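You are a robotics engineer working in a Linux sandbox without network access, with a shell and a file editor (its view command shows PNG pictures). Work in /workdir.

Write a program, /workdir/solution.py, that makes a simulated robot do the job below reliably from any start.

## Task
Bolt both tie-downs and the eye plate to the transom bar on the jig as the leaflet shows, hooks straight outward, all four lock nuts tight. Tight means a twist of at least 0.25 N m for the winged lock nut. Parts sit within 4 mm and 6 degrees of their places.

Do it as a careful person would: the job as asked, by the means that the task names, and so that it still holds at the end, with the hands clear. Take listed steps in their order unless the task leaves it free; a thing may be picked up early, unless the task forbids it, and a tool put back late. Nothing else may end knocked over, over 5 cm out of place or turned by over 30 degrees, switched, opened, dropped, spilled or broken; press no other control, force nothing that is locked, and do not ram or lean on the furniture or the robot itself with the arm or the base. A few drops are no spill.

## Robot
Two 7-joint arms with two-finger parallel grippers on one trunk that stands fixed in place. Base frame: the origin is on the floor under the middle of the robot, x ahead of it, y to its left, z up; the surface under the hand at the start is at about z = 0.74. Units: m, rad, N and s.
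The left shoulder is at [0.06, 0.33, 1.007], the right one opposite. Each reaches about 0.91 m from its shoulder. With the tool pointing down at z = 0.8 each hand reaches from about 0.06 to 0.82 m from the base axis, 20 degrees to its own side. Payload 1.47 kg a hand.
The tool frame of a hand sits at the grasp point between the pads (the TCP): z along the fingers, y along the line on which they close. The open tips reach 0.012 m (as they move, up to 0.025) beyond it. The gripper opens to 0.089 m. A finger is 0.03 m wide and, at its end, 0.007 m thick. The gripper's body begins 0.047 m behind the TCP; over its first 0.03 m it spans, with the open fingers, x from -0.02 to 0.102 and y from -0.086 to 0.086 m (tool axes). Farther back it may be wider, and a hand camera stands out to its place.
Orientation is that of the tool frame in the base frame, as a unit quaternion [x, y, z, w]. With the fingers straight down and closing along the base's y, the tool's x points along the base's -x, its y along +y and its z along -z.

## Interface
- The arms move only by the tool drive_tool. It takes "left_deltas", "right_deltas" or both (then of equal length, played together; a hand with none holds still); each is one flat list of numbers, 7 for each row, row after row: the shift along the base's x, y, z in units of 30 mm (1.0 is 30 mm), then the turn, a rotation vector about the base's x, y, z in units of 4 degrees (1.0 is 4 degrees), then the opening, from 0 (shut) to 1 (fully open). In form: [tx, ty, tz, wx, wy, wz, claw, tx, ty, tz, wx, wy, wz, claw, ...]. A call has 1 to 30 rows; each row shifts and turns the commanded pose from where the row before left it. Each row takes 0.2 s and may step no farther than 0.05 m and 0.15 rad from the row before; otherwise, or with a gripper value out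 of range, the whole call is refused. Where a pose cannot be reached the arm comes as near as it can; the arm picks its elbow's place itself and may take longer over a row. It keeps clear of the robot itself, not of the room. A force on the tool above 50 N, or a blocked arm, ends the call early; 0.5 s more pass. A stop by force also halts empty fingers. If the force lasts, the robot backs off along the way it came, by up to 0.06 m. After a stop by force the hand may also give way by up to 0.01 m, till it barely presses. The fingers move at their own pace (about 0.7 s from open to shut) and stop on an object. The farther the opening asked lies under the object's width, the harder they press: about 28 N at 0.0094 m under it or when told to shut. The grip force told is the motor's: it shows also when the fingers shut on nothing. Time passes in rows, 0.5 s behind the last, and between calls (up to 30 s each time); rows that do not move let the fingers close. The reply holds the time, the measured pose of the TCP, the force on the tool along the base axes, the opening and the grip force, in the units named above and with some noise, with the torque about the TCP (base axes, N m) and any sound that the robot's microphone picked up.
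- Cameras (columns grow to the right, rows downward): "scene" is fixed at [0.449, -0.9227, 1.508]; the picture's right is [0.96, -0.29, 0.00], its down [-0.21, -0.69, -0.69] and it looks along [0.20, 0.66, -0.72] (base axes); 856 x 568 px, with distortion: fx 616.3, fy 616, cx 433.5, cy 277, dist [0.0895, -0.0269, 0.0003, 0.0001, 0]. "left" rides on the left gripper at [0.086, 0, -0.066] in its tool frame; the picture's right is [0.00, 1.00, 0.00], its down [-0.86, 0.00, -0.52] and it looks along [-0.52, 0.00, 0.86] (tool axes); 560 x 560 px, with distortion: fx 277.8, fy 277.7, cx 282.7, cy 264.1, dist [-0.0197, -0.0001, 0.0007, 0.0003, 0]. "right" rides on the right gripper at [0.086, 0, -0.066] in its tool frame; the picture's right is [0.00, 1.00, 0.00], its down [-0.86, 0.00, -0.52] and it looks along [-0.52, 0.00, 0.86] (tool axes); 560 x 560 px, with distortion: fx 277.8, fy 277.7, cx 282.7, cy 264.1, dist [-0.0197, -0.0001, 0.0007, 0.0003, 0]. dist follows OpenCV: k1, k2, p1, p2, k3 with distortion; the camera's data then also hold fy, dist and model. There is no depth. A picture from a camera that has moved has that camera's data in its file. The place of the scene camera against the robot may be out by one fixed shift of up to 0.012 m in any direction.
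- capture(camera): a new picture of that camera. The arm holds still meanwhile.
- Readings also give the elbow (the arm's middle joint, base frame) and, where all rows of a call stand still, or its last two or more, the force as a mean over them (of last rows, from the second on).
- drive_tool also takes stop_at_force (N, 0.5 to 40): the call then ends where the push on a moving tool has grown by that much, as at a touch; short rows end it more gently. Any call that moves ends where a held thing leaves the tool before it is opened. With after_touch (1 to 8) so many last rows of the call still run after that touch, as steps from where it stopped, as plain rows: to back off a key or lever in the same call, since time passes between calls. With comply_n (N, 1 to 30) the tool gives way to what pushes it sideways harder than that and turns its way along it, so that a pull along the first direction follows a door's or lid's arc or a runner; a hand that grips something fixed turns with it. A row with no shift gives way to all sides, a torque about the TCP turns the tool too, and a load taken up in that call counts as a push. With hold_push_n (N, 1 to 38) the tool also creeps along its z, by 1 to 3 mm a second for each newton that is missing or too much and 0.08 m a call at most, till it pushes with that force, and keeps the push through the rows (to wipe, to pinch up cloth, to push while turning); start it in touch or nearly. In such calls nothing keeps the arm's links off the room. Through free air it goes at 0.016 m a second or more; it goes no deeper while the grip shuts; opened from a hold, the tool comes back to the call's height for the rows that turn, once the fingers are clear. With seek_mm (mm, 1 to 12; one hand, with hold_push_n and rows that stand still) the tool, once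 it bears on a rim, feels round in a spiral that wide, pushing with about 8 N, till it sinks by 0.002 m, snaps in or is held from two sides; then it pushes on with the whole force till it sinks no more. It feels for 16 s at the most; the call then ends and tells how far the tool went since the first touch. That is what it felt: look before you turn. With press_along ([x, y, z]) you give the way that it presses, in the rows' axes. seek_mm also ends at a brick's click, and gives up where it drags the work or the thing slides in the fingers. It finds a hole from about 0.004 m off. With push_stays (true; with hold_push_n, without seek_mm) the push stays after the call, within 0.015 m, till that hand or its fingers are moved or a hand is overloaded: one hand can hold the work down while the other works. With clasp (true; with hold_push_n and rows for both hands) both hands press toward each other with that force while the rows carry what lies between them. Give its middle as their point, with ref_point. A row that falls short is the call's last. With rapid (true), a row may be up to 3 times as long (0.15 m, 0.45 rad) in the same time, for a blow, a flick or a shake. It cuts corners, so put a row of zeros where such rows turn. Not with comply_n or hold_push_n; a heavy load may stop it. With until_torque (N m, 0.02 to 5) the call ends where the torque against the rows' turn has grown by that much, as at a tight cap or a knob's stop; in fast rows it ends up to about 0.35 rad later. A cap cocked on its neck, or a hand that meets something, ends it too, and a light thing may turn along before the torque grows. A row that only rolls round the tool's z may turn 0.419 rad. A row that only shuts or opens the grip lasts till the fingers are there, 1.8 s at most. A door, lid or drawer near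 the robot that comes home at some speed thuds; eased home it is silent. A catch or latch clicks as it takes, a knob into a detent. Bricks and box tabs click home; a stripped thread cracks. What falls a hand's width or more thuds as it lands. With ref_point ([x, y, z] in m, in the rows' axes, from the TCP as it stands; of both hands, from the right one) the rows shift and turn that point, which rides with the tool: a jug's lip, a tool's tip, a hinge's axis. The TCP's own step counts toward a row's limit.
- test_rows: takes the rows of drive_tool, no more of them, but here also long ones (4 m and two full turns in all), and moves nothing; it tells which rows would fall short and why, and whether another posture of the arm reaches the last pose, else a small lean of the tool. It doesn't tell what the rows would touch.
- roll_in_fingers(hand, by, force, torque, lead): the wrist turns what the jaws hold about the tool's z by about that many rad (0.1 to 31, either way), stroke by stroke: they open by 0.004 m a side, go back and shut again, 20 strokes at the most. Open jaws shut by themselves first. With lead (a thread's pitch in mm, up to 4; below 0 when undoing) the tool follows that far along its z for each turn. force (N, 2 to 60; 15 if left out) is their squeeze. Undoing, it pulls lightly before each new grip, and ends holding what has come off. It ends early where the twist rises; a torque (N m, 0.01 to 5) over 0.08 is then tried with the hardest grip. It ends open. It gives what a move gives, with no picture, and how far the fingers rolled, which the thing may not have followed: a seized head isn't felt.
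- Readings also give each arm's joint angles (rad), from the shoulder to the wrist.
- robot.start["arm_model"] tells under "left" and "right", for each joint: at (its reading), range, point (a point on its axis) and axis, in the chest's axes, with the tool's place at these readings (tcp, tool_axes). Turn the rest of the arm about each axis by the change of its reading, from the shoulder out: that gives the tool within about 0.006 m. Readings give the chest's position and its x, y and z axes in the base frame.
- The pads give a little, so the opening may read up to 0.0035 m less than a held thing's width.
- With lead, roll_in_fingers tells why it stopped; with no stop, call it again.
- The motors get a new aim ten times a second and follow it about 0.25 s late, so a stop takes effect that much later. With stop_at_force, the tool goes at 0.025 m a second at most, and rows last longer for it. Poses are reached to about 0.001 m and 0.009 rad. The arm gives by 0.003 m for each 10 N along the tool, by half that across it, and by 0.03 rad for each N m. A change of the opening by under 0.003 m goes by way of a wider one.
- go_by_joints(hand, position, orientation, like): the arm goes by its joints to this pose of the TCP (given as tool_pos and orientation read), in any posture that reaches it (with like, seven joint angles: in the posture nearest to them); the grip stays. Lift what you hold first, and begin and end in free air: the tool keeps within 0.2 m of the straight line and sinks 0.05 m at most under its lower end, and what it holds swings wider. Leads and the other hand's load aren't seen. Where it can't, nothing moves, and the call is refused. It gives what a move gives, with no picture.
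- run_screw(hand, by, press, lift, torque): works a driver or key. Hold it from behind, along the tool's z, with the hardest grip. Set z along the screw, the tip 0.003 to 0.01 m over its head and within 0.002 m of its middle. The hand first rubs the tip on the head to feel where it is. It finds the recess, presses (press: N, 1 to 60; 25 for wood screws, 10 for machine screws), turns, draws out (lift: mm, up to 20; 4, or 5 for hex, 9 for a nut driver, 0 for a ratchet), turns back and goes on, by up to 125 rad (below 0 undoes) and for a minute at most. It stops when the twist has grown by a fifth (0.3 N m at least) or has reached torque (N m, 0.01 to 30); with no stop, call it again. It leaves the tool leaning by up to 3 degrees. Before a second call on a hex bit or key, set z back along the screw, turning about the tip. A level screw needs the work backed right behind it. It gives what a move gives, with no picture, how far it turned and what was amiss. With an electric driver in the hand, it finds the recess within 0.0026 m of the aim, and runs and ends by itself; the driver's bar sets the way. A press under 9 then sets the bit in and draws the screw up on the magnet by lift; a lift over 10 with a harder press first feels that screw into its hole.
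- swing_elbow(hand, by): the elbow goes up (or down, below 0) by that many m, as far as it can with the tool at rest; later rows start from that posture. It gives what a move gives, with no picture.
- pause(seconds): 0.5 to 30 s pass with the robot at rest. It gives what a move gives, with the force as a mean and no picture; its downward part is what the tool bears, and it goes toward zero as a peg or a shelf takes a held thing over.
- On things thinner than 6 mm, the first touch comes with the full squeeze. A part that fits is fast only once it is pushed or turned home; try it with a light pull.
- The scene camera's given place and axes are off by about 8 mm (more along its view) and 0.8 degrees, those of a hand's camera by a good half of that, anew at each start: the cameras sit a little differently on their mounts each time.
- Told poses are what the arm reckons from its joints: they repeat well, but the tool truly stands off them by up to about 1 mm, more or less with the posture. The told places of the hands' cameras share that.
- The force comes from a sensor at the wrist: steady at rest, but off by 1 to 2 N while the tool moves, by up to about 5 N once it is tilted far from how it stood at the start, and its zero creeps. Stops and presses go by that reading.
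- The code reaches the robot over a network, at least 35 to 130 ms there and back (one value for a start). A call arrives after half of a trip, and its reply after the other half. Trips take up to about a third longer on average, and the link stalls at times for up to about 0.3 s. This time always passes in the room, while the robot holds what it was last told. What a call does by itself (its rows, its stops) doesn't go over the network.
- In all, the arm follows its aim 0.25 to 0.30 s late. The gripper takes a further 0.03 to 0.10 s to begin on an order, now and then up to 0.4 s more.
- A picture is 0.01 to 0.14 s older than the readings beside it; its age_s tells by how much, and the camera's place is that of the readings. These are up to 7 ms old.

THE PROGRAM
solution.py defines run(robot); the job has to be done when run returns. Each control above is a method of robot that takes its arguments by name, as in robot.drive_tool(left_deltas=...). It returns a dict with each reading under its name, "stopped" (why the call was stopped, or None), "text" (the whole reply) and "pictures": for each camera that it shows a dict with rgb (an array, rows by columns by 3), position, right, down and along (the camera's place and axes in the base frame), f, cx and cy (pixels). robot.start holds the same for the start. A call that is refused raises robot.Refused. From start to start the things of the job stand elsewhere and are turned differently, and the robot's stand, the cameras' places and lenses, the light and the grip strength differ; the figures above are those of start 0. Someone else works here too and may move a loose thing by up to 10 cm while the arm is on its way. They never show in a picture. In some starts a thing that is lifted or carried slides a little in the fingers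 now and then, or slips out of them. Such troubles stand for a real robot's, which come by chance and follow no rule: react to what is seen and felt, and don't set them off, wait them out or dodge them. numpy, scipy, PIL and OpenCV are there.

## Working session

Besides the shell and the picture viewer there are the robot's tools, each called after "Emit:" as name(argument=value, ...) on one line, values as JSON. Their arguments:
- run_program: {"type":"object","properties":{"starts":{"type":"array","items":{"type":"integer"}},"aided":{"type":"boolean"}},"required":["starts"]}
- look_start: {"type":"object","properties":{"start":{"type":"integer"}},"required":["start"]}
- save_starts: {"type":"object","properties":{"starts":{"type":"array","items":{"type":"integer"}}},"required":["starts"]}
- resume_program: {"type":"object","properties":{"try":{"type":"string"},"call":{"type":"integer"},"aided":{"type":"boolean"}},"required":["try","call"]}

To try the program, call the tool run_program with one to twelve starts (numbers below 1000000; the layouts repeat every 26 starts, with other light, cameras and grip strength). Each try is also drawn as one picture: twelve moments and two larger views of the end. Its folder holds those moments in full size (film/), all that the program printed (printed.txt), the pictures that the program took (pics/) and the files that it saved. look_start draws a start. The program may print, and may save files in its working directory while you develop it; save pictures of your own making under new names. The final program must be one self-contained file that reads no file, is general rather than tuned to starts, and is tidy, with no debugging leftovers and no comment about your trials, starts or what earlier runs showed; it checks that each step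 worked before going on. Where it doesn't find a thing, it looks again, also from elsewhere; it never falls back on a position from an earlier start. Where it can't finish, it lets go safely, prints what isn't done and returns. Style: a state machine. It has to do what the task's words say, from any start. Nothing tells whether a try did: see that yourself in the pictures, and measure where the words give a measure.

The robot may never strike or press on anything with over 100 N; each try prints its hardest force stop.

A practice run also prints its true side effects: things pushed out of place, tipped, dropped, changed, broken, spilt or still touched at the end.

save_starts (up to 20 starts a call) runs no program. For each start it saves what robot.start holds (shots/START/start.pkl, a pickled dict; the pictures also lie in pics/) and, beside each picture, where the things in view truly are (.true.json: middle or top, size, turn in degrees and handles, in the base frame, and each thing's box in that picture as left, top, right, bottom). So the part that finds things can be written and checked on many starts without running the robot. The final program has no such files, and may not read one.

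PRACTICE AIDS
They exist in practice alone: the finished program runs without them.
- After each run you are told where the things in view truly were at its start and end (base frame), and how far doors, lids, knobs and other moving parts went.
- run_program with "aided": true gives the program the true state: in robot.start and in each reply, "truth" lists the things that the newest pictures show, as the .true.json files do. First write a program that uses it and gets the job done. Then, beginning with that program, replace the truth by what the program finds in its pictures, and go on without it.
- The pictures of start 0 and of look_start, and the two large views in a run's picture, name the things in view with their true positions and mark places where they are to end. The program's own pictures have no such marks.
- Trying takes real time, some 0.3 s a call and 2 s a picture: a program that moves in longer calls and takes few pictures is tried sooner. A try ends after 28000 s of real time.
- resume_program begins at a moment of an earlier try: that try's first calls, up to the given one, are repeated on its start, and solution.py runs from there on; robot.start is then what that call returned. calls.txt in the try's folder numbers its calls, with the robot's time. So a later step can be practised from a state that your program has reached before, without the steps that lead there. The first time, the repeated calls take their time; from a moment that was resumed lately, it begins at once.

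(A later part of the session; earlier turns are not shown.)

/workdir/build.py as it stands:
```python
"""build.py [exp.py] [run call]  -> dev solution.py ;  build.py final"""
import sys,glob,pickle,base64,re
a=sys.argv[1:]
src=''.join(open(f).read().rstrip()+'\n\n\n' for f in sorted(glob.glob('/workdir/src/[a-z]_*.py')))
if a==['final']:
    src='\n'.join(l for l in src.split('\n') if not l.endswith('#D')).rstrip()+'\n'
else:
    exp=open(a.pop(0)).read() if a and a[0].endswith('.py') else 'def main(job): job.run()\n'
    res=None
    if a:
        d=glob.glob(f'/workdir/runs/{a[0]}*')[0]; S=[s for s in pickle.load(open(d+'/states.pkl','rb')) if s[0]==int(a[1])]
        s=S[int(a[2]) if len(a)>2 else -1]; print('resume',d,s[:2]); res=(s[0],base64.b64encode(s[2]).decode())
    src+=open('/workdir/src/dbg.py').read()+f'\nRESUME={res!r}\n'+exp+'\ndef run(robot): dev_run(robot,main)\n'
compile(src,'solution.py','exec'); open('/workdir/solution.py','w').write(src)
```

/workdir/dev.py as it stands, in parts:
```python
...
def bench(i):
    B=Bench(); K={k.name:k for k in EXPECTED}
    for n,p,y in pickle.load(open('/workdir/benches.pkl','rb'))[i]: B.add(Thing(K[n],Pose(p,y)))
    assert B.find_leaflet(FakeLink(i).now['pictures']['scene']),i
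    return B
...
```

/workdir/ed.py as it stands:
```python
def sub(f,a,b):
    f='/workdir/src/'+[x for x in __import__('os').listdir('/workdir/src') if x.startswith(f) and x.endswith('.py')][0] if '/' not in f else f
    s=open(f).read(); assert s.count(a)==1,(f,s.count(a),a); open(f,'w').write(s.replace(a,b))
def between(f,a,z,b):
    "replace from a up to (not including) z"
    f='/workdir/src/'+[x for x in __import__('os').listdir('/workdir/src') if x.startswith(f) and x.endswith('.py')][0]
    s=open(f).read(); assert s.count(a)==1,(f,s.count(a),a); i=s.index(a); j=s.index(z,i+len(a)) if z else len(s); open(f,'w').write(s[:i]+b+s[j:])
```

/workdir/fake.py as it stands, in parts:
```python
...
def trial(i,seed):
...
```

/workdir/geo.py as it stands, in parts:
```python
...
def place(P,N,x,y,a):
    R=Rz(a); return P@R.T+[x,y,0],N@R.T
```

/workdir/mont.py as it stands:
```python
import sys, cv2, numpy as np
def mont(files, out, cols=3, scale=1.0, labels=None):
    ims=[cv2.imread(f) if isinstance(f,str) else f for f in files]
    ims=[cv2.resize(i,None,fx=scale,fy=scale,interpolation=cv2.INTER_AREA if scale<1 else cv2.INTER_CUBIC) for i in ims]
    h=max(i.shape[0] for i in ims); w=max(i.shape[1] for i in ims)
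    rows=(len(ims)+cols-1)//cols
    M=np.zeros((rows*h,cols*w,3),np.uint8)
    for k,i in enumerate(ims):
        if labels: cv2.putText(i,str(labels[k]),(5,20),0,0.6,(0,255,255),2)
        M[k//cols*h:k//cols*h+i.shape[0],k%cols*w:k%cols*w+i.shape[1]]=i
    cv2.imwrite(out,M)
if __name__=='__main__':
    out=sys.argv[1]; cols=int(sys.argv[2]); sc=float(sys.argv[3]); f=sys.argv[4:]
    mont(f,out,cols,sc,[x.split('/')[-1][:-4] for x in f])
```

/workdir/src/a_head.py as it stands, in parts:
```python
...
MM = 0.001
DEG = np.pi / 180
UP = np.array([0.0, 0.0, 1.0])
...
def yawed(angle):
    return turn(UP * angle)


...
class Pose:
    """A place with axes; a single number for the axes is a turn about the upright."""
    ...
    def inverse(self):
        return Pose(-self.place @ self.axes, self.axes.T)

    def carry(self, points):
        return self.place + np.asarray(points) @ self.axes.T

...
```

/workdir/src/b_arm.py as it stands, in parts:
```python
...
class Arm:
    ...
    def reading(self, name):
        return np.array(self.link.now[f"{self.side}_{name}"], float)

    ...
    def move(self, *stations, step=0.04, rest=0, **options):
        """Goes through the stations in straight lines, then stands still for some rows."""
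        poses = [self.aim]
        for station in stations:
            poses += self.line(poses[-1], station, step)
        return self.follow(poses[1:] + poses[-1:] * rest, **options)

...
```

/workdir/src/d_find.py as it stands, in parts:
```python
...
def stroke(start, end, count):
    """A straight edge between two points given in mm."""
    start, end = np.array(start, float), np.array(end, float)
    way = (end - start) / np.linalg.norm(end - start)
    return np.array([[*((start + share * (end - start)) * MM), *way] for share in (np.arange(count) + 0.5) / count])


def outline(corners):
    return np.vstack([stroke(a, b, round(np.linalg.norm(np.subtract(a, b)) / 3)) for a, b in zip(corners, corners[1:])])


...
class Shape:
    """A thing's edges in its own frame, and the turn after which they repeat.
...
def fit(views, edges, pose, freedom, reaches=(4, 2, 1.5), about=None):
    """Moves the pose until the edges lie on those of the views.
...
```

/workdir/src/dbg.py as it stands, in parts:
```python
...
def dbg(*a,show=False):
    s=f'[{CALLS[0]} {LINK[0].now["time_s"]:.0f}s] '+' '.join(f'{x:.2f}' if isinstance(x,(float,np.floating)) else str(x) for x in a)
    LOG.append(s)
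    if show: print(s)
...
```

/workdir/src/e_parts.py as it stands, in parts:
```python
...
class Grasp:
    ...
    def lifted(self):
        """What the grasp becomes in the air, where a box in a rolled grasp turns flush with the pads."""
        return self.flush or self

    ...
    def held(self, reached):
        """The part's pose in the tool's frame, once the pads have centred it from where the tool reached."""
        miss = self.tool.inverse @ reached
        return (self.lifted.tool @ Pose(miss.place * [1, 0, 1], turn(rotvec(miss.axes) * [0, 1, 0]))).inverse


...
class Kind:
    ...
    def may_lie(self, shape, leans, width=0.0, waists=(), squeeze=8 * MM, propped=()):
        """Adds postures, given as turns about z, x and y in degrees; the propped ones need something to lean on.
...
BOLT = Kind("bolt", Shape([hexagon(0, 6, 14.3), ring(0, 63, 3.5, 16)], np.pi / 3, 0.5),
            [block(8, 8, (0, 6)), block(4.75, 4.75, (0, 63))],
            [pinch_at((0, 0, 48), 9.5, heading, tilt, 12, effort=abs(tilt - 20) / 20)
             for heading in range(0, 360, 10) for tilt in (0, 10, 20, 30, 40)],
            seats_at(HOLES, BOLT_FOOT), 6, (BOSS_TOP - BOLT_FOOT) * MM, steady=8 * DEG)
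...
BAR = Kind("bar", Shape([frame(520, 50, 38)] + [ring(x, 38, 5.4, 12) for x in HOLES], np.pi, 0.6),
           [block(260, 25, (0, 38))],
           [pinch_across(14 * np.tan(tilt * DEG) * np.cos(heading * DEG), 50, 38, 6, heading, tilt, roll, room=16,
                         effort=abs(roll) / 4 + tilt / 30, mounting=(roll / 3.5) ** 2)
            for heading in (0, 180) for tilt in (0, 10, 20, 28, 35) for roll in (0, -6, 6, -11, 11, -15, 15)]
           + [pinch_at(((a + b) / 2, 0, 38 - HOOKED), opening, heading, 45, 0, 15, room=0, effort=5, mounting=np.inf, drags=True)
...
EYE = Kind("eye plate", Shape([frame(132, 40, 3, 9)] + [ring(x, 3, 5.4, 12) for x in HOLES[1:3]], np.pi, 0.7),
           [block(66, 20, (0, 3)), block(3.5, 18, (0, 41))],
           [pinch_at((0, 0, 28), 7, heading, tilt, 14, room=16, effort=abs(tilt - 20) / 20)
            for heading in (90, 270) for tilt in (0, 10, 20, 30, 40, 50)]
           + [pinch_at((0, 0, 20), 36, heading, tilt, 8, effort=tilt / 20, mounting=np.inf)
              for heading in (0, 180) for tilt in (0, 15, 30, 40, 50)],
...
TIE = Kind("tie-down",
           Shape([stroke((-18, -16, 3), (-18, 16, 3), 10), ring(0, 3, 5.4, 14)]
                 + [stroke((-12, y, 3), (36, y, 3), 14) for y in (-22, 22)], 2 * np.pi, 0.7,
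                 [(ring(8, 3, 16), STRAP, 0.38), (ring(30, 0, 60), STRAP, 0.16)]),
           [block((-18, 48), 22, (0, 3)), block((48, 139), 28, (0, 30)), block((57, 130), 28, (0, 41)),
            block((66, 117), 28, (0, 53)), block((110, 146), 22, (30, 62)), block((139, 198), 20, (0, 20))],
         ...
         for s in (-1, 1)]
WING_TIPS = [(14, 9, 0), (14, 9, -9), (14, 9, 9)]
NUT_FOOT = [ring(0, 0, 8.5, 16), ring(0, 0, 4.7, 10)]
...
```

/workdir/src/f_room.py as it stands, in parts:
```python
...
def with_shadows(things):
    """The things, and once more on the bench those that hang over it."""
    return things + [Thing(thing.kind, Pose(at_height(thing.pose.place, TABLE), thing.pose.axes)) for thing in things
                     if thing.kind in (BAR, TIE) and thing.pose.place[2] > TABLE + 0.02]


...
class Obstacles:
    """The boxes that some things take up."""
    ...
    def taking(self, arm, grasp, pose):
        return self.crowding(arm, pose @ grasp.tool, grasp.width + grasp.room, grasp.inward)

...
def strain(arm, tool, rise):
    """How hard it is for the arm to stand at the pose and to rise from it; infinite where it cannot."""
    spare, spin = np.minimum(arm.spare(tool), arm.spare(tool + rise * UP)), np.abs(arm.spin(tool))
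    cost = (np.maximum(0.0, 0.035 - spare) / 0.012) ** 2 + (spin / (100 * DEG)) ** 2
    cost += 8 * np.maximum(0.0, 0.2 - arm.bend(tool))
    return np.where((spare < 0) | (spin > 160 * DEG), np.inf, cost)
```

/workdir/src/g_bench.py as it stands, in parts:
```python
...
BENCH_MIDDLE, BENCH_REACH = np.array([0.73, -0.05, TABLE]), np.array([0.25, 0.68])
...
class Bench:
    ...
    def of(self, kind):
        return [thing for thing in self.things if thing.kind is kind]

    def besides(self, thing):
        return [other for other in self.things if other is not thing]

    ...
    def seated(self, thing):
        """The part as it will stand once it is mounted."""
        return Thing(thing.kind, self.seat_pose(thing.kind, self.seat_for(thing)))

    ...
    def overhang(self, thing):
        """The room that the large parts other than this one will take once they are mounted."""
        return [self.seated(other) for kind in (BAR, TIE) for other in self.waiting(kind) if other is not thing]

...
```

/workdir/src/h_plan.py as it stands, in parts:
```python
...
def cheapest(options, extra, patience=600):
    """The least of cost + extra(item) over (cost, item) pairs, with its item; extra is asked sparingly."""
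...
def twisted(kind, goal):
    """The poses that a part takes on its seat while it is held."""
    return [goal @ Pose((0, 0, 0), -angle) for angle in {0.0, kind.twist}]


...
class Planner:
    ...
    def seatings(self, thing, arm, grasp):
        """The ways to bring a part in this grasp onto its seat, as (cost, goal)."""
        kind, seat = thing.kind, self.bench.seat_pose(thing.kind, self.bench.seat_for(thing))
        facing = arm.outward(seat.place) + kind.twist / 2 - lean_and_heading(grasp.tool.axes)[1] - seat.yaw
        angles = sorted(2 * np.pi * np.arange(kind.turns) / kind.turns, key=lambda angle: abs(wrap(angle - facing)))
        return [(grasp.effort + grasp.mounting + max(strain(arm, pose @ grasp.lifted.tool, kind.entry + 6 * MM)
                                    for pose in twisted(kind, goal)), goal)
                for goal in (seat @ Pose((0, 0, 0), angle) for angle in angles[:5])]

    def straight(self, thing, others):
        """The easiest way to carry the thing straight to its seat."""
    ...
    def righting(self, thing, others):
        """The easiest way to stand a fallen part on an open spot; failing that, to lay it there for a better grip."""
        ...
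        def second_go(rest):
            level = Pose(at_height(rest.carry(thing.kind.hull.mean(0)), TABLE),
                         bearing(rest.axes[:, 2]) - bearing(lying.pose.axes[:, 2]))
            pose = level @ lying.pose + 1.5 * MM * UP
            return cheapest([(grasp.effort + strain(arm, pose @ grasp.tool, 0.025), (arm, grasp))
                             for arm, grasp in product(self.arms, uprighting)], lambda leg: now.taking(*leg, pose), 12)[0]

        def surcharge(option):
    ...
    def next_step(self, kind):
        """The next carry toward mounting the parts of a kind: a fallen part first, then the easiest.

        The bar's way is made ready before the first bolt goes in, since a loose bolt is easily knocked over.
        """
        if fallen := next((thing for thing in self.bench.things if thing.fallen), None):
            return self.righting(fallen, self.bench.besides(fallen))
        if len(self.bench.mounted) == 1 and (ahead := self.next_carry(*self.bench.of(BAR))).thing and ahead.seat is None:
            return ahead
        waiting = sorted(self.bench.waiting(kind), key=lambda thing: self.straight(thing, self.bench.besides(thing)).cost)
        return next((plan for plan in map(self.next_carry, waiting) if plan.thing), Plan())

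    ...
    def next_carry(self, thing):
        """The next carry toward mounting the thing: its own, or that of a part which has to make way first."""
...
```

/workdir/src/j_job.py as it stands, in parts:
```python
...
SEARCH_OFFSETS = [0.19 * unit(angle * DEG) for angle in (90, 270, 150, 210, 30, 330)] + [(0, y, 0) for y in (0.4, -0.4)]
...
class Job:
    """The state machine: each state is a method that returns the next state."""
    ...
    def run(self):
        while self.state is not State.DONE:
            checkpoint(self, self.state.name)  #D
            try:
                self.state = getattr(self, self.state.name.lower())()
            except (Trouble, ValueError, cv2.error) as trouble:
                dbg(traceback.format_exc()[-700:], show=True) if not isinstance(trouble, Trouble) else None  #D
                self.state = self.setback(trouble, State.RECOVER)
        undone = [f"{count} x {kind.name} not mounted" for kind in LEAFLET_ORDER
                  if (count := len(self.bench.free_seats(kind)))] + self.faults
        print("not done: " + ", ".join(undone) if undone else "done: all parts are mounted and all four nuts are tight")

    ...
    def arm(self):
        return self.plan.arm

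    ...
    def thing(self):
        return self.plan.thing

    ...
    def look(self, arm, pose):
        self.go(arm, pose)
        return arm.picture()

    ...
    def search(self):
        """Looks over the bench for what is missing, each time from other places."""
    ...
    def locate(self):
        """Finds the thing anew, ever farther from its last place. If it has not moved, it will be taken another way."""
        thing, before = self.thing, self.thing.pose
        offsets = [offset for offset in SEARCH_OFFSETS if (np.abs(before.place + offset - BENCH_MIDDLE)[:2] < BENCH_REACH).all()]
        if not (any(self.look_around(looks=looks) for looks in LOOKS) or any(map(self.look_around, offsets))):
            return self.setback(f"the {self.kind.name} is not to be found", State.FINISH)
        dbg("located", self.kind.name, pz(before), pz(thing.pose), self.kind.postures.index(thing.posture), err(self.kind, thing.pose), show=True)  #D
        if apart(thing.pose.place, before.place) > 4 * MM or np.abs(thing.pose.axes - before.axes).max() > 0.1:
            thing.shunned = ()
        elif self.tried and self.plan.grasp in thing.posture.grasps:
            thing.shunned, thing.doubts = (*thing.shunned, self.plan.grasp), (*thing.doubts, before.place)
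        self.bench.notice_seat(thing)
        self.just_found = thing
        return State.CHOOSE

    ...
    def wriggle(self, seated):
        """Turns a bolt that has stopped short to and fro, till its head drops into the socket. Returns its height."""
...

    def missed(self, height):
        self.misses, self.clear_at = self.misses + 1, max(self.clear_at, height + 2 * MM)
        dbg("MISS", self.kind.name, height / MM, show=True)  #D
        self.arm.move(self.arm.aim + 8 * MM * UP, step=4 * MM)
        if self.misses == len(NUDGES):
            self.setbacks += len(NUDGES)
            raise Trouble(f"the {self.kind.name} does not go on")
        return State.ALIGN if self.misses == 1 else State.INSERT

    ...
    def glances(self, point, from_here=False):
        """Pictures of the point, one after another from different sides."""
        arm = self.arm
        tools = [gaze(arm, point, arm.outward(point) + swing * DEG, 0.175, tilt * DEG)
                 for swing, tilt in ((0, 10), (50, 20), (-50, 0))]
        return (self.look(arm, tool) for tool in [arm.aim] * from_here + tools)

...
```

```bash
cd /workdir; export OMP_NUM_THREADS=1; cat > e1.py <<'E'
from ed import *
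sub('j_','''        return (self.look(arm, tool) for tool in [arm.aim] * from_here + tools)''','''        return (self.look(arm, tool) for tool in ([arm.aim] + tools if from_here else tools))''')
sub('j_','except (Trouble, ValueError, cv2.error) as trouble','except (Trouble, ArithmeticError, LookupError, ValueError, cv2.error) as trouble')
E
python3 e1.py; (timeout 500 python3 -u fake.py 11 0 2 > f1.out 2>&1 &); (timeout 500 python3 -u fake.py 21 1 > f2.out 2>&1 &) ; awk 'length>120 && !/#D$/ {print FILENAME":"FNR": "$0}' src/[a-z]_*.py; python3 -m pyflakes --version; python3 -m pycodestyle --version
```

```text
src/d_find.py:172:     steps = [pitch] * 3 + [pitch / np.percentile(np.linalg.norm(np.cross(points, axis), axis=1), 80) for axis in np.eye(3)]
src/d_find.py:182:     return fit([view], edges, best[1], freedom, (2.5, 1.5), Pose(best[1].carry(pose.inverse.carry(about.place)), about.axes))
src/e_parts.py:195:            + [pinch_at(((a + b) / 2, 0, 38 - HOOKED), opening, heading, 45, 0, 15, room=0, effort=5, mounting=np.inf, drags=True)
src/e_parts.py:205: EYE.may_lie(Shape([EYE.shape.edges], 0, 0.55), [(0, 18, 0)] + [(0, roll, pitch) for roll in (-15, 0, 15) for pitch in (11, 25)])
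src/e_parts.py:213:            [pinch_across(93 + 10 * np.tan(tilt * DEG) * np.cos(heading * DEG), 56, 50, 10 - abs(roll) / 6, heading, tilt,
src/e_parts.py:231: WINGS = [outline([(s * x, 2.15, z) for x, z in ((9, 2), (19.7, 6.7), (23.5, 13.5), (21.5, 21.6), (15.5, 21.6), (9, 11))])
src/e_parts.py:235: BLADES = [(stroke((s * 15, 2.15, 8), (s * 19, 2.15, 19), 5), stroke((s * 27, 0, 8), (s * 27, 0, 22), 5), 0.11) for s in (-1, 1)]
src/e_parts.py:239: NUT.may_lie(Shape(NUT_FOOT + [stroke((s * 11, y, 3), (s * 20, y, 7), 4) for s in (-1, 1) for y in (-2.15, 2.15)], 0, 0.55),
src/g_bench.py:67:         """The least and the greatest x and y of the things as they first stood; between them there is sure to be bench."""
src/h_plan.py:95:                    for arm, grasp in product(self.arms, thing.kind.grasps) if grasp.mounting < np.inf and not grasp.drop]
src/h_plan.py:144:         now, later = Obstacles(others), Obstacles(with_shadows(others + self.bench.overhang(thing)) + self.bench.leaflet)
src/h_plan.py:169:                              for arm, grasp in product(self.arms, uprighting)], lambda leg: now.taking(*leg, pose), 12)[0]
src/h_plan.py:198:         if len(self.bench.mounted) == 1 and (ahead := self.next_carry(*self.bench.of(BAR))).thing and ahead.seat is None:
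src/h_plan.py:200:         waiting = sorted(self.bench.waiting(kind), key=lambda thing: self.straight(thing, self.bench.besides(thing)).cost)
src/h_plan.py:208:         coming = [part for kind in (BAR, EYE, TIE) for part in self.bench.waiting(kind) if part is thing or kind in earlier]
src/j_job.py:244:         offsets = [offset for offset in SEARCH_OFFSETS if (np.abs(before.place + offset - BENCH_MIDDLE)[:2] < BENCH_REACH).all()]
python3.13: No module named pyflakes
python3.13: No module named pycodestyle
```

```bash
cd /workdir; python3 - <<'E'
import glob,re,collections
H=collections.defaultdict(list)
for f in sorted(glob.glob('runs/0[12][0-9]_start*/log.txt')):
    if int(f[5:8])<20: continue
    kind=None; last=None
    for l in list(open(f))+['] ----- end None']:
        m=re.search(r'----- (.*?) (None|\d)',l)
        if m:
            if last is not None: H[kind].append((round(last,1),f[5:17]))
            kind=m.group(1); last=None
        m=re.search(r'touch \[(.*?)\]',l)
        if m: last=float(m.group(1).split()[2])
for k in ('bolt','wing nut','eye plate','tie-down','bar'):
    v=sorted(H[k]); print(k,len(v),v[:3],[x for x in v if x[0]>(1.5 if k!='wing nut' else 12.5)][-40:])
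E
cat f1.out f2.out
```

```text
bolt 197 [(-0.2, '022_start56/'), (-0.1, '025_start88/'), (-0.0, '025_start58/')] [(4.5, '029_start148'), (4.5, '029_start152'), (4.6, '022_start54/'), (4.6, '022_start57/'), (4.6, '022_start67/'), (4.6, '025_start59/'), (4.6, '025_start78/'), (4.6, '028_start118'), (4.6, '028_start122'), (4.7, '022_start73/'), (4.7, '022_start76/'), (4.7, '028_start113'), (4.7, '028_start120'), (4.7, '029_start143'), (4.7, '029_start148'), (4.8, '022_start76/'), (4.8, '025_start88/'), (4.8, '026_start30/'), (4.8, '028_start117'), (4.8, '029_start143'), (4.9, '024_start53/'), (4.9, '026_start33/'), (4.9, '029_start152'), (4.9, '029_start153'), (5.0, '022_start59/'), (5.0, '022_start76/'), (5.0, '029_start153'), (5.1, '028_start124'), (5.3, '025_start56/'), (5.3, '028_start123'), (5.4, '028_start119'), (5.5, '029_start152'), (5.6, '028_start116'), (5.8, '025_start88/'), (5.9, '022_start58/'), (5.9, '028_start115'), (5.9, '028_start115'), (5.9, '028_start116'), (6.2, '026_start30/'), (6.4, '029_start155')]
wing nut 111 [(-2.3, '029_start147'), (-2.1, '029_start147'), (-2.1, '029_start147')] []
eye plate 39 [(-2.5, '025_start53/'), (-1.3, '022_start56/'), (-0.7, '029_start145')] [(2.4, '025_start86/')]
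tie-down 73 [(-2.0, '022_start56/'), (-0.3, '022_start55/'), (-0.3, '025_start56/')] [(1.6, '029_start148'), (1.7, '029_start155'), (2.0, '022_start76/'), (2.6, '022_start53/'), (3.9, '026_start30/'), (4.5, '025_start56/'), (5.8, '028_start118')]
bar 43 [(-3.4, '025_start88/'), (-2.7, '028_start124'), (-0.5, '028_start120')] [(1.6, '029_start147'), (4.1, '025_start58/'), (4.8, '022_start55/'), (4.8, '022_start59/'), (5.2, '022_start65/'), (5.7, '025_start86/'), (5.9, '028_start117'), (6.6, '028_start119'), (7.5, '028_start107'), (8.1, '022_start56/'), (8.6, '022_start54/'), (8.9, '022_start53/'), (9.7, '022_start67/'), (39.1, '028_start121'), (66.5, '022_start56/')]
insert: the part has slipped out of the fingers
```

```bash
cd /workdir; python3 - <<'E'
import glob,re,collections,numpy as np
H=[]
for f in sorted(glob.glob('runs/0[12][0-9]_start*/log.txt')):
    if int(f[5:8])<20: continue
    kind=None; T=[]
    for l in list(open(f))+['] ----- end None']:
        m=re.search(r'----- (.*?) (None|\d)',l)
        if m:
            if T and kind=='bolt': H.append((T,f[5:17]))
            kind=m.group(1); T=[]
        m=re.search(r'touch \[(.*?)\]',l)
        if m: T.append(float(m.group(1).split()[2]))
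print(np.histogram([t[-1] for t,_ in H],np.arange(-1,8,.5)))
print([t for t,f in H if t[-1]>3][-20:])
E
grep -A14 -e "----- bolt" runs/029_start153/log.txt | cut -c1-190 | head -64
```

```text
(array([ 0,  4, 69, 36,  1,  1,  0,  2,  2, 10, 31, 28,  4,  7,  2,  0,  0]), array([-1. , -0.5,  0. ,  0.5,  1. ,  1.5,  2. ,  2.5,  3. ,  3.5,  4. ,
        4.5,  5. ,  5.5,  6. ,  6.5,  7. ,  7.5]))
[[5.31], [4.21], [3.99], [5.12], [3.88], [4.8], [4.69], [3.91], [3.91], [4.73], [4.51], [4.88], [5.51], [4.47], [4.88], [4.28], [4.98], [6.4], [4.38], [4.08]]
[100 236s] ----- bolt 0 right (-1.5 4.1 60.1 y-70.0 t20.0) 0.01 (685.0 -235.9 753.6 y90.0 t0.0)
[101 242s] askew [ 0.68  0.85 -0.53  1.74 -0.11 -0.09  0.67] (768.6 -170.8 817.2 y-5.5 t45.1) (546.6 -49.6 851.6 y27.0 t20.0)
[105 251s]   pinpoint [0.6  0.84 0.  ] [ 0.14 -0.14  0.  ] 31 67
[105 251s] hover (550.5 -47.6 746.0 y97.0 t0.0) (551.3 -46.9 746.0 y97.0 t0.0) 0.83 TRUE[-0.3  0.9 -0.5] y0.0 t0
[108 256s] down [-0.54  0.25 -0.06]
[109 257s] grip 9.10 9.50 [-0.1  0.   0.3] 27.9
[111 259s] lifted 9.10 TRUE[ 0.4  1.  -0.1] y0.0 t0
[113 263s]   pinpoint [ 0.58 -0.16  0.  ] [0.03 0.01 0.  ] 32 62
[113 263s] seat [ 0.61 -0.16  0.  ] 1.00
[115 267s]   stage 5.00 [1.34 0.65 1.12] [-0.1  -0.28  0.33]
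[116 268s]   stage 2.50 [0.15 0.19 0.48] [-0.2   0.2  -0.27]
[117 269s]   stage 0.00 [-0.27  0.47 -0.17] [ 0.44 -0.17 -0.17]
[118 270s]   stage -0.20 [-0.35 -0.34  0.28] [-0.18  0.18  0.33]
[119 270s] above False [-0.35 -0.34  7.28] TRUE[-0.4  0.3 -0.4] y-0.3 t0
[120 271s] touch [-0.25 -0.14  4.88] 0.00 [-0.6  0.3  0.2]
--
[124 275s] ----- bolt 1 right (-1.5 4.1 60.1 y-70.0 t20.0) 0.01 (685.0 -163.9 753.6 y90.0 t0.0)
[127 280s]   pinpoint [0.71 0.67 0.  ] [ 0.08 -0.06  0.  ] 32 70
[127 280s] hover (545.4 -5.9 746.0 y97.0 t0.0) (546.2 -5.3 746.0 y97.0 t0.0) 0.87 TRUE[-0.2  1.3 -0.5] y0.0 t0
[130 285s] down [0.21 0.36 0.94]
[131 286s] grip 9.10 9.50 [-0.3 -0.1  0.8] 27.0
[133 287s] lifted 9.10 TRUE[-0.2  0.4 -0.7] y0.1 t1
[135 292s]   pinpoint [ 0.5  -0.04  0.  ] [0.03 0.01 0.  ] 32 62
[135 292s] seat [ 0.52 -0.03  0.  ] 1.00
[137 295s]   stage 5.00 [ 0.23  0.12 -0.09] [-0.07 -0.19 -0.25]
[138 296s]   stage 2.50 [0.53 0.22 0.31] [-0.07 -0.19 -0.25]
[139 297s]   stage 0.00 [-0.78  0.06  0.47] [-0.15  0.37  0.34]
[140 298s]   stage -0.20 [-0.19  0.71 -0.59] [ 0.49  0.03 -0.26]
[141 299s]   stage -0.40 [ 0.14 -0.83  0.41] [-0.05 -0.2   0.34]
[142 300s]   stage -0.60 [ 0.64  0.33 -0.22] [-0.15  0.28 -0.26]
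[143 300s] above False [0.64 0.33 6.38] TRUE[-0.3  0.6 -0.5] y0.3 t0
--
[148 306s] ----- bolt 2 right (-2.2 3.8 60.1 y-60.0 t20.0) 0.01 (685.0 -67.9 753.6 y90.0 t0.0)
[151 310s]   pinpoint [0.69 1.16 0.  ] [ 0.07 -0.04  0.  ] 30 67
[151 310s] hover (540.3 35.8 746.0 y97.0 t0.0) (541.1 36.9 746.0 y97.0 t0.0) 0.86 TRUE[-0.1  1.1 -0.5] y0.0 t0
[154 315s] down [ 0.04  0.   -0.36]
[155 316s] grip 9.10 9.50 [-0.2  0.4  0.5] 27.8
[157 318s] lifted 9.10 TRUE[0.1 1.1 0.1] y0.1 t0
[159 322s]   pinpoint [ 0.62 -0.14  0.  ] [-0.02  0.    0.  ] 32 62
[159 322s] seat [ 0.6  -0.14  0.  ] 1.00
[161 325s]   stage 5.00 [ 1.11 -0.26  0.51] [-0.13 -0.27  0.24]
[162 326s]   stage 2.50 [-0.19 -0.56 -0.19] [-0.13 -0.27  0.24]
[163 327s]   stage 0.00 [0.08 0.3  0.18] [ 0.25  0.46 -0.26]
[164 327s] above False [0.08 0.3  7.38] TRUE[ 0.   0.9 -0.5] y0.3 t1
[165 329s] touch [-0.02  0.5   4.98] 0.00 [-0.5  0.1  0.2]
[169 333s] check bolt [ 0.1  -0.04  0.  ] 0.00 0.62 TRUE[-0.   0.9 -0.1] y1.0 t0
[169 333s] ----- bolt 3 right (-2.2 3.8 60.1 y-60.0 t20.0) 0.00 (685.0 4.1 753.6 y90.0 t0.0)
[172 336s]   pinpoint [0.76 0.94 0.  ] [ 0.06 -0.01  0.  ] 30 67
[172 336s] hover (535.2 77.5 746.0 y97.0 t0.0) (536.0 78.4 746.0 y97.0 t0.0) 0.90 TRUE[-1.   0.6 -0.5] y0.0 t0
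[175 342s] down [ 0.57 -0.39 -0.26]
[176 343s] grip 9.10 9.50 [-0.2  0.3  0.6] 27.2
[178 344s] lifted 8.80 TRUE[ 0.   0.8 -9.1] y4.7 t0
[180 348s]   pinpoint [0.42 0.12 0.  ] [0.03 0.01 0.  ] 32 62
[180 348s] seat [0.45 0.13 0.  ] 1.00
[183 352s] above True [ 0.31  0.38 14.71] TRUE[-0.7  0.5 -9.8] y4.0 t0
[187 355s] check bolt [0.08 0.09 0.  ] 0.00 0.75 TRUE[-0.   0.9 -0.1] y1.0 t0
[187 355s] ----- wide washer 0 right (0.2 -1.3 23.9 y-80.0 t20.0) 0.41 (685.0 -235.9 759.8 y80.0 t0.0)
[190 360s]   pinpoint [1.37 0.23 0.  ] [-0.   -0.07  0.  ] 40 87
[190 360s] hover (653.2 129.1 759.0 y102.0 t0.0) (654.6 129.3 759.0 y102.0 t0.0) 0.93 TRUE[-0.6  0.7  0. ] y-0.0 t0
[193 364s] down [-0.2   0.53  0.31]
[194 366s] grip 31.50 32.00 [-1.1  0.4  0.9] 18.3
```

```bash
cd /workdir; grep -v -E "pinpoint|stage" runs/029_start147/log.txt | grep -A9 -e "----- bolt" | cut -c1-170 | head -50; diff old/v5/j_job.py src/j_job.py | head -150; cat f1.out f2.out
```

```text
[59 145s] ----- bolt 0 right (-0.8 4.3 60.1 y-80.0 t20.0) 0.00 (683.9 -234.4 753.6 y90.0 t0.0)
[61 159s] resync [ 1.83 -2.07  1.59] [ 0.02 -0.08 -0.03]
[65 165s] hover (567.3 -59.8 746.0 y109.4 t0.0) (566.0 -58.8 746.0 y109.4 t0.0) 0.86 TRUE[ 2.  -0.2 -0.5] y-0.4 t0
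[68 171s] down [-0.34  0.23  0.04]
[69 172s] grip 9.20 9.50 [ 0.3  0.4 -0.2] 25.2
[71 174s] lifted 9.20 TRUE[ 1.2  0.1 -0.2] y0.4 t0
[73 178s] seat [-0.32  0.09  0.  ] 0.97
[80 186s] above True [0.08 0.29 6.4 ] TRUE[ 1.3 -0.9 -0.5] y8.8 t2
[84 191s] check bolt [1.42 3.3  0.  ] 0.00 0.12 TRUE[-28.9 -22.6 -32.1] y4.0 t97
[86 194s] check bolt [-2.62  5.85  0.  ] 0.00 0.31 TRUE[-28.9 -22.6 -32.1] y4.0 t97
--
[115 244s] ----- bolt 1 right (-0.8 4.3 60.1 y-80.0 t20.0) 0.00 (683.8 -162.4 753.6 y90.0 t0.0)
[118 248s] hover (553.3 -20.2 746.0 y109.4 t0.0) (552.3 -18.9 746.0 y109.4 t0.0) 0.89 TRUE[ 1.7 -0.1 -0.5] y-0.4 t0
[121 254s] down [ 0.14  0.14 -0.16]
[122 255s] grip 9.20 9.50 [-0.2  0.4 -0.6] 24.7
[124 257s] lifted 9.20 TRUE[ 1.1 -0.6  0.3] y0.8 t0
[126 261s] seat [-0.38 -0.16  0.  ] 1.00
[133 269s] above False [0.17 0.02 6.07] TRUE[ 1.2 -0.6 -0.2] y0.9 t1
[134 272s] touch [ 0.32 -0.08  0.59] 0.00 [0.2 0.2 0.3]
[138 276s] check bolt [-0.47  0.16  0.  ] 0.00 1.00 TRUE[ 1.2 -0.6 -0.1] y1.0 t0
[138 276s] ----- bolt 2 right (-1.5 4.1 60.1 y-70.0 t20.0) 0.00 (683.8 -66.4 753.6 y90.0 t0.0)
[141 281s] hover (539.3 19.4 746.0 y109.4 t0.0) (537.9 20.7 746.0 y109.4 t0.0) 0.87 TRUE[ 2.1 -0.7 -0.5] y-0.4 t0
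[144 287s] down [0.62 0.12 0.04]
[145 288s] grip 9.20 9.50 [-0.5  0.6 -0.2] 24.7
[147 290s] lifted 9.20 TRUE[1.5 0.4 0.5] y-0.5 t0
[149 294s] seat [-0.17  0.29  0.  ] 0.64
[157 303s] above False [-0.08  0.59  6.91] TRUE[ 1.6 -0.5 -0. ] y-0.2 t0
[158 305s] touch [-0.27 -0.65  3.91] 0.00 [-0.2  0.2 -0.8]
[162 309s] check bolt [-0.51 -0.24  0.  ] 0.00 1.00 TRUE[ 1.2 -0.6 -0.1] y-0.0 t0
[162 309s] ----- bolt 3 right (-1.5 4.1 60.1 y-70.0 t20.0) 0.01 (683.7 5.6 753.6 y90.0 t0.0)
[165 313s] hover (525.4 59.0 746.0 y109.4 t0.0) (524.0 60.3 746.0 y109.4 t0.0) 0.84 TRUE[ 2.  -0.3 -0.5] y-0.4 t0
[168 319s] down [ 0.07 -0.28  0.54]
[169 320s] grip 9.20 9.50 [-0.2  0.6 -0.1] 24.8
[171 322s] lifted 9.20 TRUE[ 1.6 -0.1  1.1] y-0.0 t1
[173 326s] seat [-0.27 -0.01  0.  ] 0.97
[180 334s] above False [ 0.28 -0.07  6.9 ] TRUE[ 1.3 -0.6 -2. ] y-1.1 t0
[181 337s] touch [-0.1  -0.45  2.51] 0.00 [-0.4  0.2  0. ]
[185 341s] check bolt [-0.41 -0.23  0.  ] 0.00 1.00 TRUE[ 1.3 -0.6 -0.1] y-1.0 t0
[185 341s] ----- wide washer 0 right (1.3 -0.2 23.9 y-10.0 t20.0) 0.18 (683.9 -234.4 759.8 y10.0 t0.0)
35c35
< PATIENCE = 20  # setbacks after which no new carry is begun
---
> PATIENCE = 16  # setbacks after which no new carry is begun
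49a50,51
>         self.just_found = None
>         self.tried = False
63c65
<             except (Trouble, ValueError, cv2.error) as trouble:
---
>             except (Trouble, ArithmeticError, LookupError, ValueError, cv2.error) as trouble:
97c99,100
<             return travel(arm, goal, Obstacles(self.bench.besides(self.thing)), self.held.carry(self.kind.hull))
---
>             obstacles = Obstacles(self.bench.besides(self.thing) + self.bench.leaflet)
>             return travel(arm, goal, obstacles, self.held.carry(self.kind.hull))
163a167,170
>         if not (self.bench.find_leaflet(self.link.robot.start["pictures"]["scene"])
>                 or self.bench.find_leaflet(self.link.call("capture", camera="scene")["pictures"]["scene"])):
>             self.bench.fence_off()
>         dbg("leaflet", [pz(thing.pose) for thing in self.bench.leaflet])  #D
176c183
<         self.misses = 0
---
>         self.misses, self.tried = 0, False
218c225
<             if support < (FAINT if thing.shunned else FAIR):
---
>             if support < FAIR and thing is not self.just_found:
220c227
<             thing.pose = pose
---
>             thing.pose = pose if support > FAIR else thing.pose
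222a230
>         self.just_found, self.tried = None, True
242c250
<         elif self.plan.grasp in thing.posture.grasps:
---
>         elif self.tried and self.plan.grasp in thing.posture.grasps:
244a253
>         self.just_found = thing
343c352,353
<         sightings = [(jig.pose, FAIR)]
---
>         marks, best, base = seat_marks(kind, plan.seat), FAIR, jig.pose
>         enough, distrust = (0.5, 0.0) if kind in (BOLT, BAR, EYE) else (0.75, 0.08 / MM)
346,349c356,360
<             sightings.append(self.bench.pinpoint(view, seat_marks(kind, plan.seat), jig.pose, on_level(4.5 * MM),
<                                                  self.bench.mounted))
<             dbg("seat", (sightings[-1][0].place - jig.pose.place) / MM, sightings[-1][1])  #D
<             if sightings[-1][1] > 0.5:
---
>             seen, support = self.bench.pinpoint(view, marks, jig.pose, on_level(4.5 * MM), self.bench.mounted)
>             dbg("seat", (seen.place - jig.pose.place) / MM, support)  #D
>             if (trust := support - distrust * apart(seen.place, jig.pose.place)) > best:
>                 best, base = trust, seen
>             if best > enough:
351c362
<         plan.goal.place = max(sightings, key=lambda sighting: sighting[1])[0].carry(kind.seats[plan.seat].place)
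---
>         plan.goal.place = base.carry(kind.seats[plan.seat].place)
378c389,391
<         if height > passed and kind is not BOLT:
---
>         if kind is BOLT:
>             height = self.wriggle(seated)
>         if height > passed and (kind is not BOLT or abs(height - kind.entry) < 2 * MM):
386a400,410
>     def wriggle(self, seated):
>         """Turns a bolt that has stopped short to and fro, till its head drops into the socket. Returns its height."""
>         arm = self.arm
>         for angle in np.array([0, 9, -9, 18, -18, 30]) * DEG:
>             if (height := arm.pose.place[2] - seated.place[2]) < 2.5 * MM:
>                 break
>             arm.move(Pose((arm.aim @ self.held).place, yawed(angle) @ self.plan.goal.axes) @ self.held.inverse)
>             arm.move(arm.aim - (height + 2 * MM) * UP, step=MM, stop_at_force=3)
>             dbg("WRIGGLE", angle / DEG, height / MM, (arm.pose.place[2] - seated.place[2]) / MM, show=True)  #D
>         return arm.pose.place[2] - seated.place[2]
> 
391a416
>             self.setbacks += len(NUDGES)
400,404c425,428
<     def confirm(self, kind, pose, slack):
<         """How well the camera confirms that a part stands at the pose; it looks from elsewhere too if need be."""
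<         arm, edges, best = self.arm, kind.shape.top, 0.0
<         middle = pose.carry(edges[:, :3].mean(0))
<         tools = [gaze(arm, middle, arm.outward(middle) + swing * DEG, 0.175, tilt * DEG)
---
>     def glances(self, point, from_here=False):
>         """Pictures of the point, one after another from different sides."""
>         arm = self.arm
>         tools = [gaze(arm, point, arm.outward(point) + swing * DEG, 0.175, tilt * DEG)
406,408c430,437
<         for tool in [arm.aim, *tools] if kind.large else tools:
<             view = self.look(arm, tool)
<             seen, support = self.bench.pinpoint(view, edges, pose, on_level(slack + 0.5 * MM, 3 * DEG * kind.large))
---
>         return (self.look(arm, tool) for tool in ([arm.aim] + tools if from_here else tools))
> 
>     def confirm(self):
>         """How well the camera confirms that the part stands on its seat."""
>         kind, best = self.kind, 0.0
>         pose, edges = self.bench.seat_pose(kind, self.plan.seat), kind.shape.top
>         for view in self.glances(pose.carry(edges[:, :3].mean(0)), kind.large):
>             seen, support = self.bench.pinpoint(view, edges, pose, on_level(4 * MM, 3 * DEG * kind.large))
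410,412c439
<             if apart(seen.place, pose.place) < slack:
<                 best = max(best, support)
<             if best > SURE:
---
>             if apart(seen.place, pose.place) < 3.5 * MM and (best := max(best, support)) > SURE:
422,423c449,450
<         """Looks whether the bolt's tip stands right above its socket."""
<         upright = self.confirm(BOLT, self.socket, 4 * MM) > SURE
---
>         """Looks whether the bolt stands upright in its socket."""
>         upright = any(shows_bolt(view, self.socket) for view in self.glances(self.socket.carry(BOLT.shape.top[0, :3])))
447c474
<         support = self.confirm(self.kind, self.plan.goal, 2.5 * MM)
---
>         support = self.confirm()
487c514
<         if stopped or fork.twist > SNUG:
---
>         if stopped or fork.heading > fork.LAST + 0.2 or fork.twist > SNUG:
498c525
<         while fork.twist < TIGHT:
---
>         for _ in range(60):
501c528
<             if stopped := fork.turn_to(fork.heading - 0.1, 0.06, rest=2):
---
>             if stopped := fork.turn_to(fork.heading - (0.1 if fork.twist < TIGHT else 0.02), 0.06, rest=2):
503a531,534
>             if fork.twist >= TIGHT:
>                 break
>         else:
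>             raise Trouble("the nut's torque does not build up")
done: all parts are mounted and all four nuts are tight
== layout 11 seed 0 calls 774 setbacks 0 68 s
insert: the part has slipped out of the fingers
check_bolt: the bolt does not stand upright
straighten: the left arm was stopped on its way: blocked
check_bolt: the bolt does not stand upright
check_bolt: the bolt does not stand upright
pick: the fingers met something on their way down to the wide washer
check_bolt: the bolt does not stand upright
```

```bash
cd /workdir; python3 - <<'E'
import glob,re,collections,numpy as np
H=collections.defaultdict(list); S=collections.defaultdict(list); A=[]
for f in sorted(glob.glob('runs/0[12][0-9]_start*/log.txt')):
    if int(f[5:8])<25: continue
    kind=None; seat=None; L=list(open(f))
    for n,l in enumerate(L):
        m=re.search(r'----- (.*?) (None|\d)',l)
        if m: kind=m.group(1); seat=None
        m=re.search(r'\] seat \[(.*?)\] ([\d.]+)',l)
        if m:
            s=np.array(m.group(1).split(),float); 
            if float(m.group(2))>0.5: seat=s
            S[kind].append(float(m.group(2))-0.08*np.hypot(*s[:2]))
        m=re.search(r'\] check (.*?) \[(.*?)\] (\S+) ([\d.]+)',l)
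        if m and seat is not None and m.group(1)==kind and float(m.group(4))>0.6:
            H[kind].append(np.hypot(*(seat+np.array(m.group(2).split(),float))[:2]))
        if kind=='bolt' and 'above True' in l: A.append(f[5:17]+l[l.index('above'):].rstrip()+' | '+next(x[x.index('check'):].rstrip() for x in L[n:] if 'check bolt' in x))
for k,v in H.items(): print(k,len(v),np.round(np.percentile(v,[50,90,97,100]),1),' trust',np.round(np.percentile(S[k],[3,10,25,50]),2))
print('\n'.join(A))
E
tail -n 5 f1.out f2.out
```

```text
bolt 146 [0.9 2.2 3.1 3.9]  trust [0.54 0.74 0.85 0.93]
wide washer 225 [0.8 1.8 2.2 3.3]  trust [0.41 0.78 0.87 0.93]
bar 23 [1.2 2.5 3.  3. ]  trust [0.14 0.36 0.45 0.76]
eye plate 28 [1.1 1.6 1.7 1.8]  trust [0.26 0.76 0.91 0.93]
tie-down 51 [1.3 2.4 2.9 3.3]  trust [-0.01  0.73  0.88  0.93]
gold washer 83 [1.3 2.2 2.3 2.8]  trust [0.36 0.6  0.9  0.94]
025_start86/above True [0.62 0.09 8.59] TRUE[-1.3  0.7 -3.7] y2.9 t0 | check bolt [0.14 0.15 0.  ] 0.00 0.94 TRUE[-0.6  0.7 -0.1] y-1.9 t0
029_start147above True [0.08 0.29 6.4 ] TRUE[ 1.3 -0.9 -0.5] y8.8 t2 | check bolt [1.42 3.3  0.  ] 0.00 0.12 TRUE[-28.9 -22.6 -32.1] y4.0 t97
029_start148above True [ 0.42  0.7  14.4 ] TRUE[-1.3 -0.7 -9.5] y-9.1 t0 | check bolt [-0.62  0.22  0.  ] 0.00 0.50 TRUE[-0.3  0.   4.9] y-8.0 t1
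029_start153above True [ 0.31  0.38 14.71] TRUE[-0.7  0.5 -9.8] y4.0 t0 | check bolt [0.08 0.09 0.  ] 0.00 0.75 TRUE[-0.   0.9 -0.1] y1.0 t0
==> f1.out <==
done: all parts are mounted and all four nuts are tight
== layout 11 seed 0 calls 774 setbacks 0 68 s
pick: the fingers met something on their way down to the bolt

==> f2.out <==
approach: the gold washer is not where it was seen
pick: the fingers met something on their way down to the gold washer
review: the left arm was stopped on its way: blocked
done: all parts are mounted and all four nuts are tight
== layout 21 seed 1 calls 1120 setbacks 10 91 s
```

```bash
cd /workdir; export OMP_NUM_THREADS=1; cat > e1.py <<'E'
from ed import *
sub('j_','''        if kind is BOLT:
            height = self.wriggle(seated)
        if height > passed and (kind is not BOLT or abs(height - kind.entry) < 2 * MM):
            return self.missed(height)
''','''        if kind is BOLT:
            self.wriggle(seated, height)
        elif height > passed:
            return self.missed(height)
''')
between('j_','    def wriggle(self, seated):','    def missed(','''    def wriggle(self, seated, height):
        """Pushes on a bolt that has stopped short; if its head may sit on the socket's rim, at several angles."""
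        arm, heights = self.arm, {0: height}

        def push(angle):
            arm.move(Pose((arm.aim @ self.held).place, yawed(angle * DEG) @ self.plan.goal.axes) @ self.held.inverse)
            arm.move(arm.aim - 7 * MM * UP, step=MM, stop_at_force=6)
            heights[angle] = arm.pose.place[2] - seated.place[2]
            dbg("WRIGGLE", angle, height / MM, heights[angle] / MM, arm.reading("ft_force"))  #D

        for angle in (0, 9, -9, None) if height > BOLT.entry else (0,):
            if min(heights.values()) > max(2.5 * MM, height - 3 * MM):
                push(min(heights, key=heights.get) if angle is None else angle)

''')
sub('d_','''    steps = [pitch] * 3 + [pitch / np.percentile(np.linalg.norm(np.cross(points, axis), axis=1), 80) for axis in np.eye(3)]
''','''    levers = [np.percentile(np.linalg.norm(np.cross(points, axis), axis=1), 80) for axis in np.eye(3)]
    steps = pitch / np.r_[1, 1, 1, levers]
''')
sub('d_','''    return fit([view], edges, best[1], freedom, (2.5, 1.5), Pose(best[1].carry(pose.inverse.carry(about.place)), about.axes))
''','''    pivot = Pose(best[1].carry(pose.inverse.carry(about.place)), about.axes)
    return fit([view], edges, best[1], freedom, (2.5, 1.5), pivot)
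''')
sub('e_','''heading, 45, 0, 15, room=0, effort=5, mounting=np.inf, drags=True)''','''heading, 45, 0, 15,
                       room=0, effort=5, mounting=np.inf, drags=True)''')
sub('e_','''0, 0.55), [(0, 18, 0)] + [(0, roll''','''0, 0.55),
            [(0, 18, 0)] + [(0, roll''')
sub('e_','''10 - abs(roll) / 6, heading, tilt,
                         roll, room=14''','''10 - abs(roll) / 6,
                         heading, tilt, roll, room=14''')
sub('e_','''WINGS = [outline([(s * x, 2.15, z) for x, z in ((9, 2), (19.7, 6.7), (23.5, 13.5), (21.5, 21.6), (15.5, 21.6), (9, 11))])
         for s in (-1, 1)]
''','''WING_CORNERS = ((9, 2), (19.7, 6.7), (23.5, 13.5), (21.5, 21.6), (15.5, 21.6), (9, 11))
WINGS = [outline([(s * x, 2.15, z) for x, z in WING_CORNERS]) for s in (-1, 1)]
''')
sub('e_','''5), 0.11) for s in (-1, 1)]''','''5), 0.11)
          for s in (-1, 1)]''')
sub('e_','''NUT.may_lie(Shape(NUT_FOOT + [stroke((s * 11, y, 3), (s * 20, y, 7), 4) for s in (-1, 1) for y in (-2.15, 2.15)], 0, 0.55),
            [(0, 180, 0)], 46, WING_TIPS)
''','''NUT.may_lie(Shape(NUT_FOOT + WING_ROOTS, 0, 0.55), [(0, 180, 0)], 46, WING_TIPS)
''')
sub('e_','''WING_TIPS = [(14''','''WING_ROOTS = [stroke((s * 11, y, 3), (s * 20, y, 7), 4) for s in (-1, 1) for y in (-2.15, 2.15)]
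WING_TIPS = [(14''')
sub('g_','''"""The least and the greatest x and y of the things as they first stood; between them there is sure to be bench."""''','''"""The least and the greatest x and y of the things as they first stood: the bench spans at least these."""''')
sub('h_','''                   for arm, grasp in product(self.arms, thing.kind.grasps) if grasp.mounting < np.inf and not grasp.drop]''','''                   for arm, grasp in product(self.arms, thing.kind.grasps)
                   if grasp.mounting < np.inf and not grasp.drop]''')
sub('h_','''        now, later = Obstacles(others), Obstacles(with_shadows(others + self.bench.overhang(thing)) + self.bench.leaflet)
''','''        now = Obstacles(others)
        later = Obstacles(with_shadows(others + self.bench.overhang(thing)) + self.bench.leaflet)
''')
sub('h_','''            return cheapest([(grasp.effort + strain(arm, pose @ grasp.tool, 0.025), (arm, grasp))
                             for arm, grasp in product(self.arms, uprighting)], lambda leg: now.taking(*leg, pose), 12)[0]
''','''            legs = [(grasp.effort + strain(arm, pose @ grasp.tool, 0.025), (arm, grasp))
                    for arm, grasp in product(self.arms, uprighting)]
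            return cheapest(legs, lambda leg: now.taking(*leg, pose), 12)[0]
''')
sub('h_','''        if fallen := next((thing for thing in self.bench.things if thing.fallen), None):
            return self.righting(fallen, self.bench.besides(fallen))
        if len(self.bench.mounted) == 1 and (ahead := self.next_carry(*self.bench.of(BAR))).thing and ahead.seat is None:
            return ahead
        waiting = sorted(self.bench.waiting(kind), key=lambda thing: self.straight(thing, self.bench.besides(thing)).cost)
''','''        bench = self.bench
        if fallen := next((thing for thing in bench.things if thing.fallen), None):
            return self.righting(fallen, bench.besides(fallen))
        if len(bench.mounted) == 1 and (ahead := self.next_carry(*bench.of(BAR))).thing and ahead.seat is None:
            return ahead
        waiting = sorted(bench.waiting(kind), key=lambda thing: self.straight(thing, bench.besides(thing)).cost)
''')
sub('h_','''        coming = [part for kind in (BAR, EYE, TIE) for part in self.bench.waiting(kind) if part is thing or kind in earlier]
''','''        coming = [part for kind in (BAR, EYE, TIE) for part in self.bench.waiting(kind)
                  if part is thing or kind in earlier]
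''')
sub('h_','''        return [(grasp.effort + grasp.mounting + max(strain(arm, pose @ grasp.lifted.tool, kind.entry + 6 * MM)
                                    for pose in twisted(kind, goal)), goal)
''','''        return [(grasp.effort + grasp.mounting + max(strain(arm, pose @ grasp.lifted.tool, kind.entry + 6 * MM)
                                                     for pose in twisted(kind, goal)), goal)
''')
sub('j_','''        offsets = [offset for offset in SEARCH_OFFSETS if (np.abs(before.place + offset - BENCH_MIDDLE)[:2] < BENCH_REACH).all()]
''','''        offsets = [offset for offset in SEARCH_OFFSETS
                   if (np.abs(before.place + offset - BENCH_MIDDLE)[:2] < BENCH_REACH).all()]
''')
E
python3 e1.py;  awk 'length>120 && !/#D$/ {print FILENAME":"FNR": "$0}' src/[a-z]_*.py; cat f1.out
```

```text
done: all parts are mounted and all four nuts are tight
== layout 11 seed 0 calls 774 setbacks 0 68 s
pick: the fingers met something on their way down to the bolt
pick: the part has slipped out of the fingers
set_down: the right arm was stopped on its way: force
set_down: the right arm was stopped on its way: force
done: all parts are mounted and all four nuts are tight
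== layout 11 seed 2 calls 916 setbacks 4 77 s
```

```bash
cd /workdir; export OMP_NUM_THREADS=1; cat > e1.py <<'E'
from ed import *
sub('j_','''        for angle in (0, 9, -9, None) if height > BOLT.entry else (0,):
            if min(heights.values()) > max(2.5 * MM, height - 3 * MM):
                push(min(heights, key=heights.get) if angle is None else angle)
''','''        def sunk():
            return min(heights.values()) < max(2.5 * MM, height - 3 * MM)

        for angle in (0, 9, -9):
            if height > BOLT.entry and not sunk():
                push(angle)
        if not sunk():
            push(min(heights, key=heights.get))
''')
E
python3 e1.py; cat > t13.py <<'E'
from fake import *
import dev
w=Job.wriggle; n=[0]
def wr(s,seated,h):
    n[0]+=1; h=[14*MM,4.5*MM,1*MM][n[0]-1]; dev.dbg=lambda *a,**k: print(*a)
    s.arm.move(seated+h*UP); mv=s.arm.move
    s.arm.move=lambda *a,**k: None if 'stop_at_force' in k else mv(*a,**k)
    w(s,seated,h); s.arm.move=mv; dev.dbg=lambda *a,**k: None; print('--')
    if n[0]==3: sys.exit()
Job.wriggle=wr
trial(11,0)
E
python3 t13.py; cp -r src old/v6; python3 build.py; python3 -c "import solution"; (nice timeout 1500 python3 t2.py BOLT WIDE BAR EYE TIE GOLD NUT > p.out 2>&1 &)
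```

```text
WRIGGLE 0 14.0 14.000000000000012 [0. 0. 0.]
WRIGGLE 9 14.0 14.000000000000012 [0. 0. 0.]
WRIGGLE -9 14.0 14.000000000000012 [0. 0. 0.]
WRIGGLE 0 14.0 14.000000000000012 [0. 0. 0.]
--
WRIGGLE 0 4.5 4.4999999999999485 [0. 0. 0.]
--
--
```

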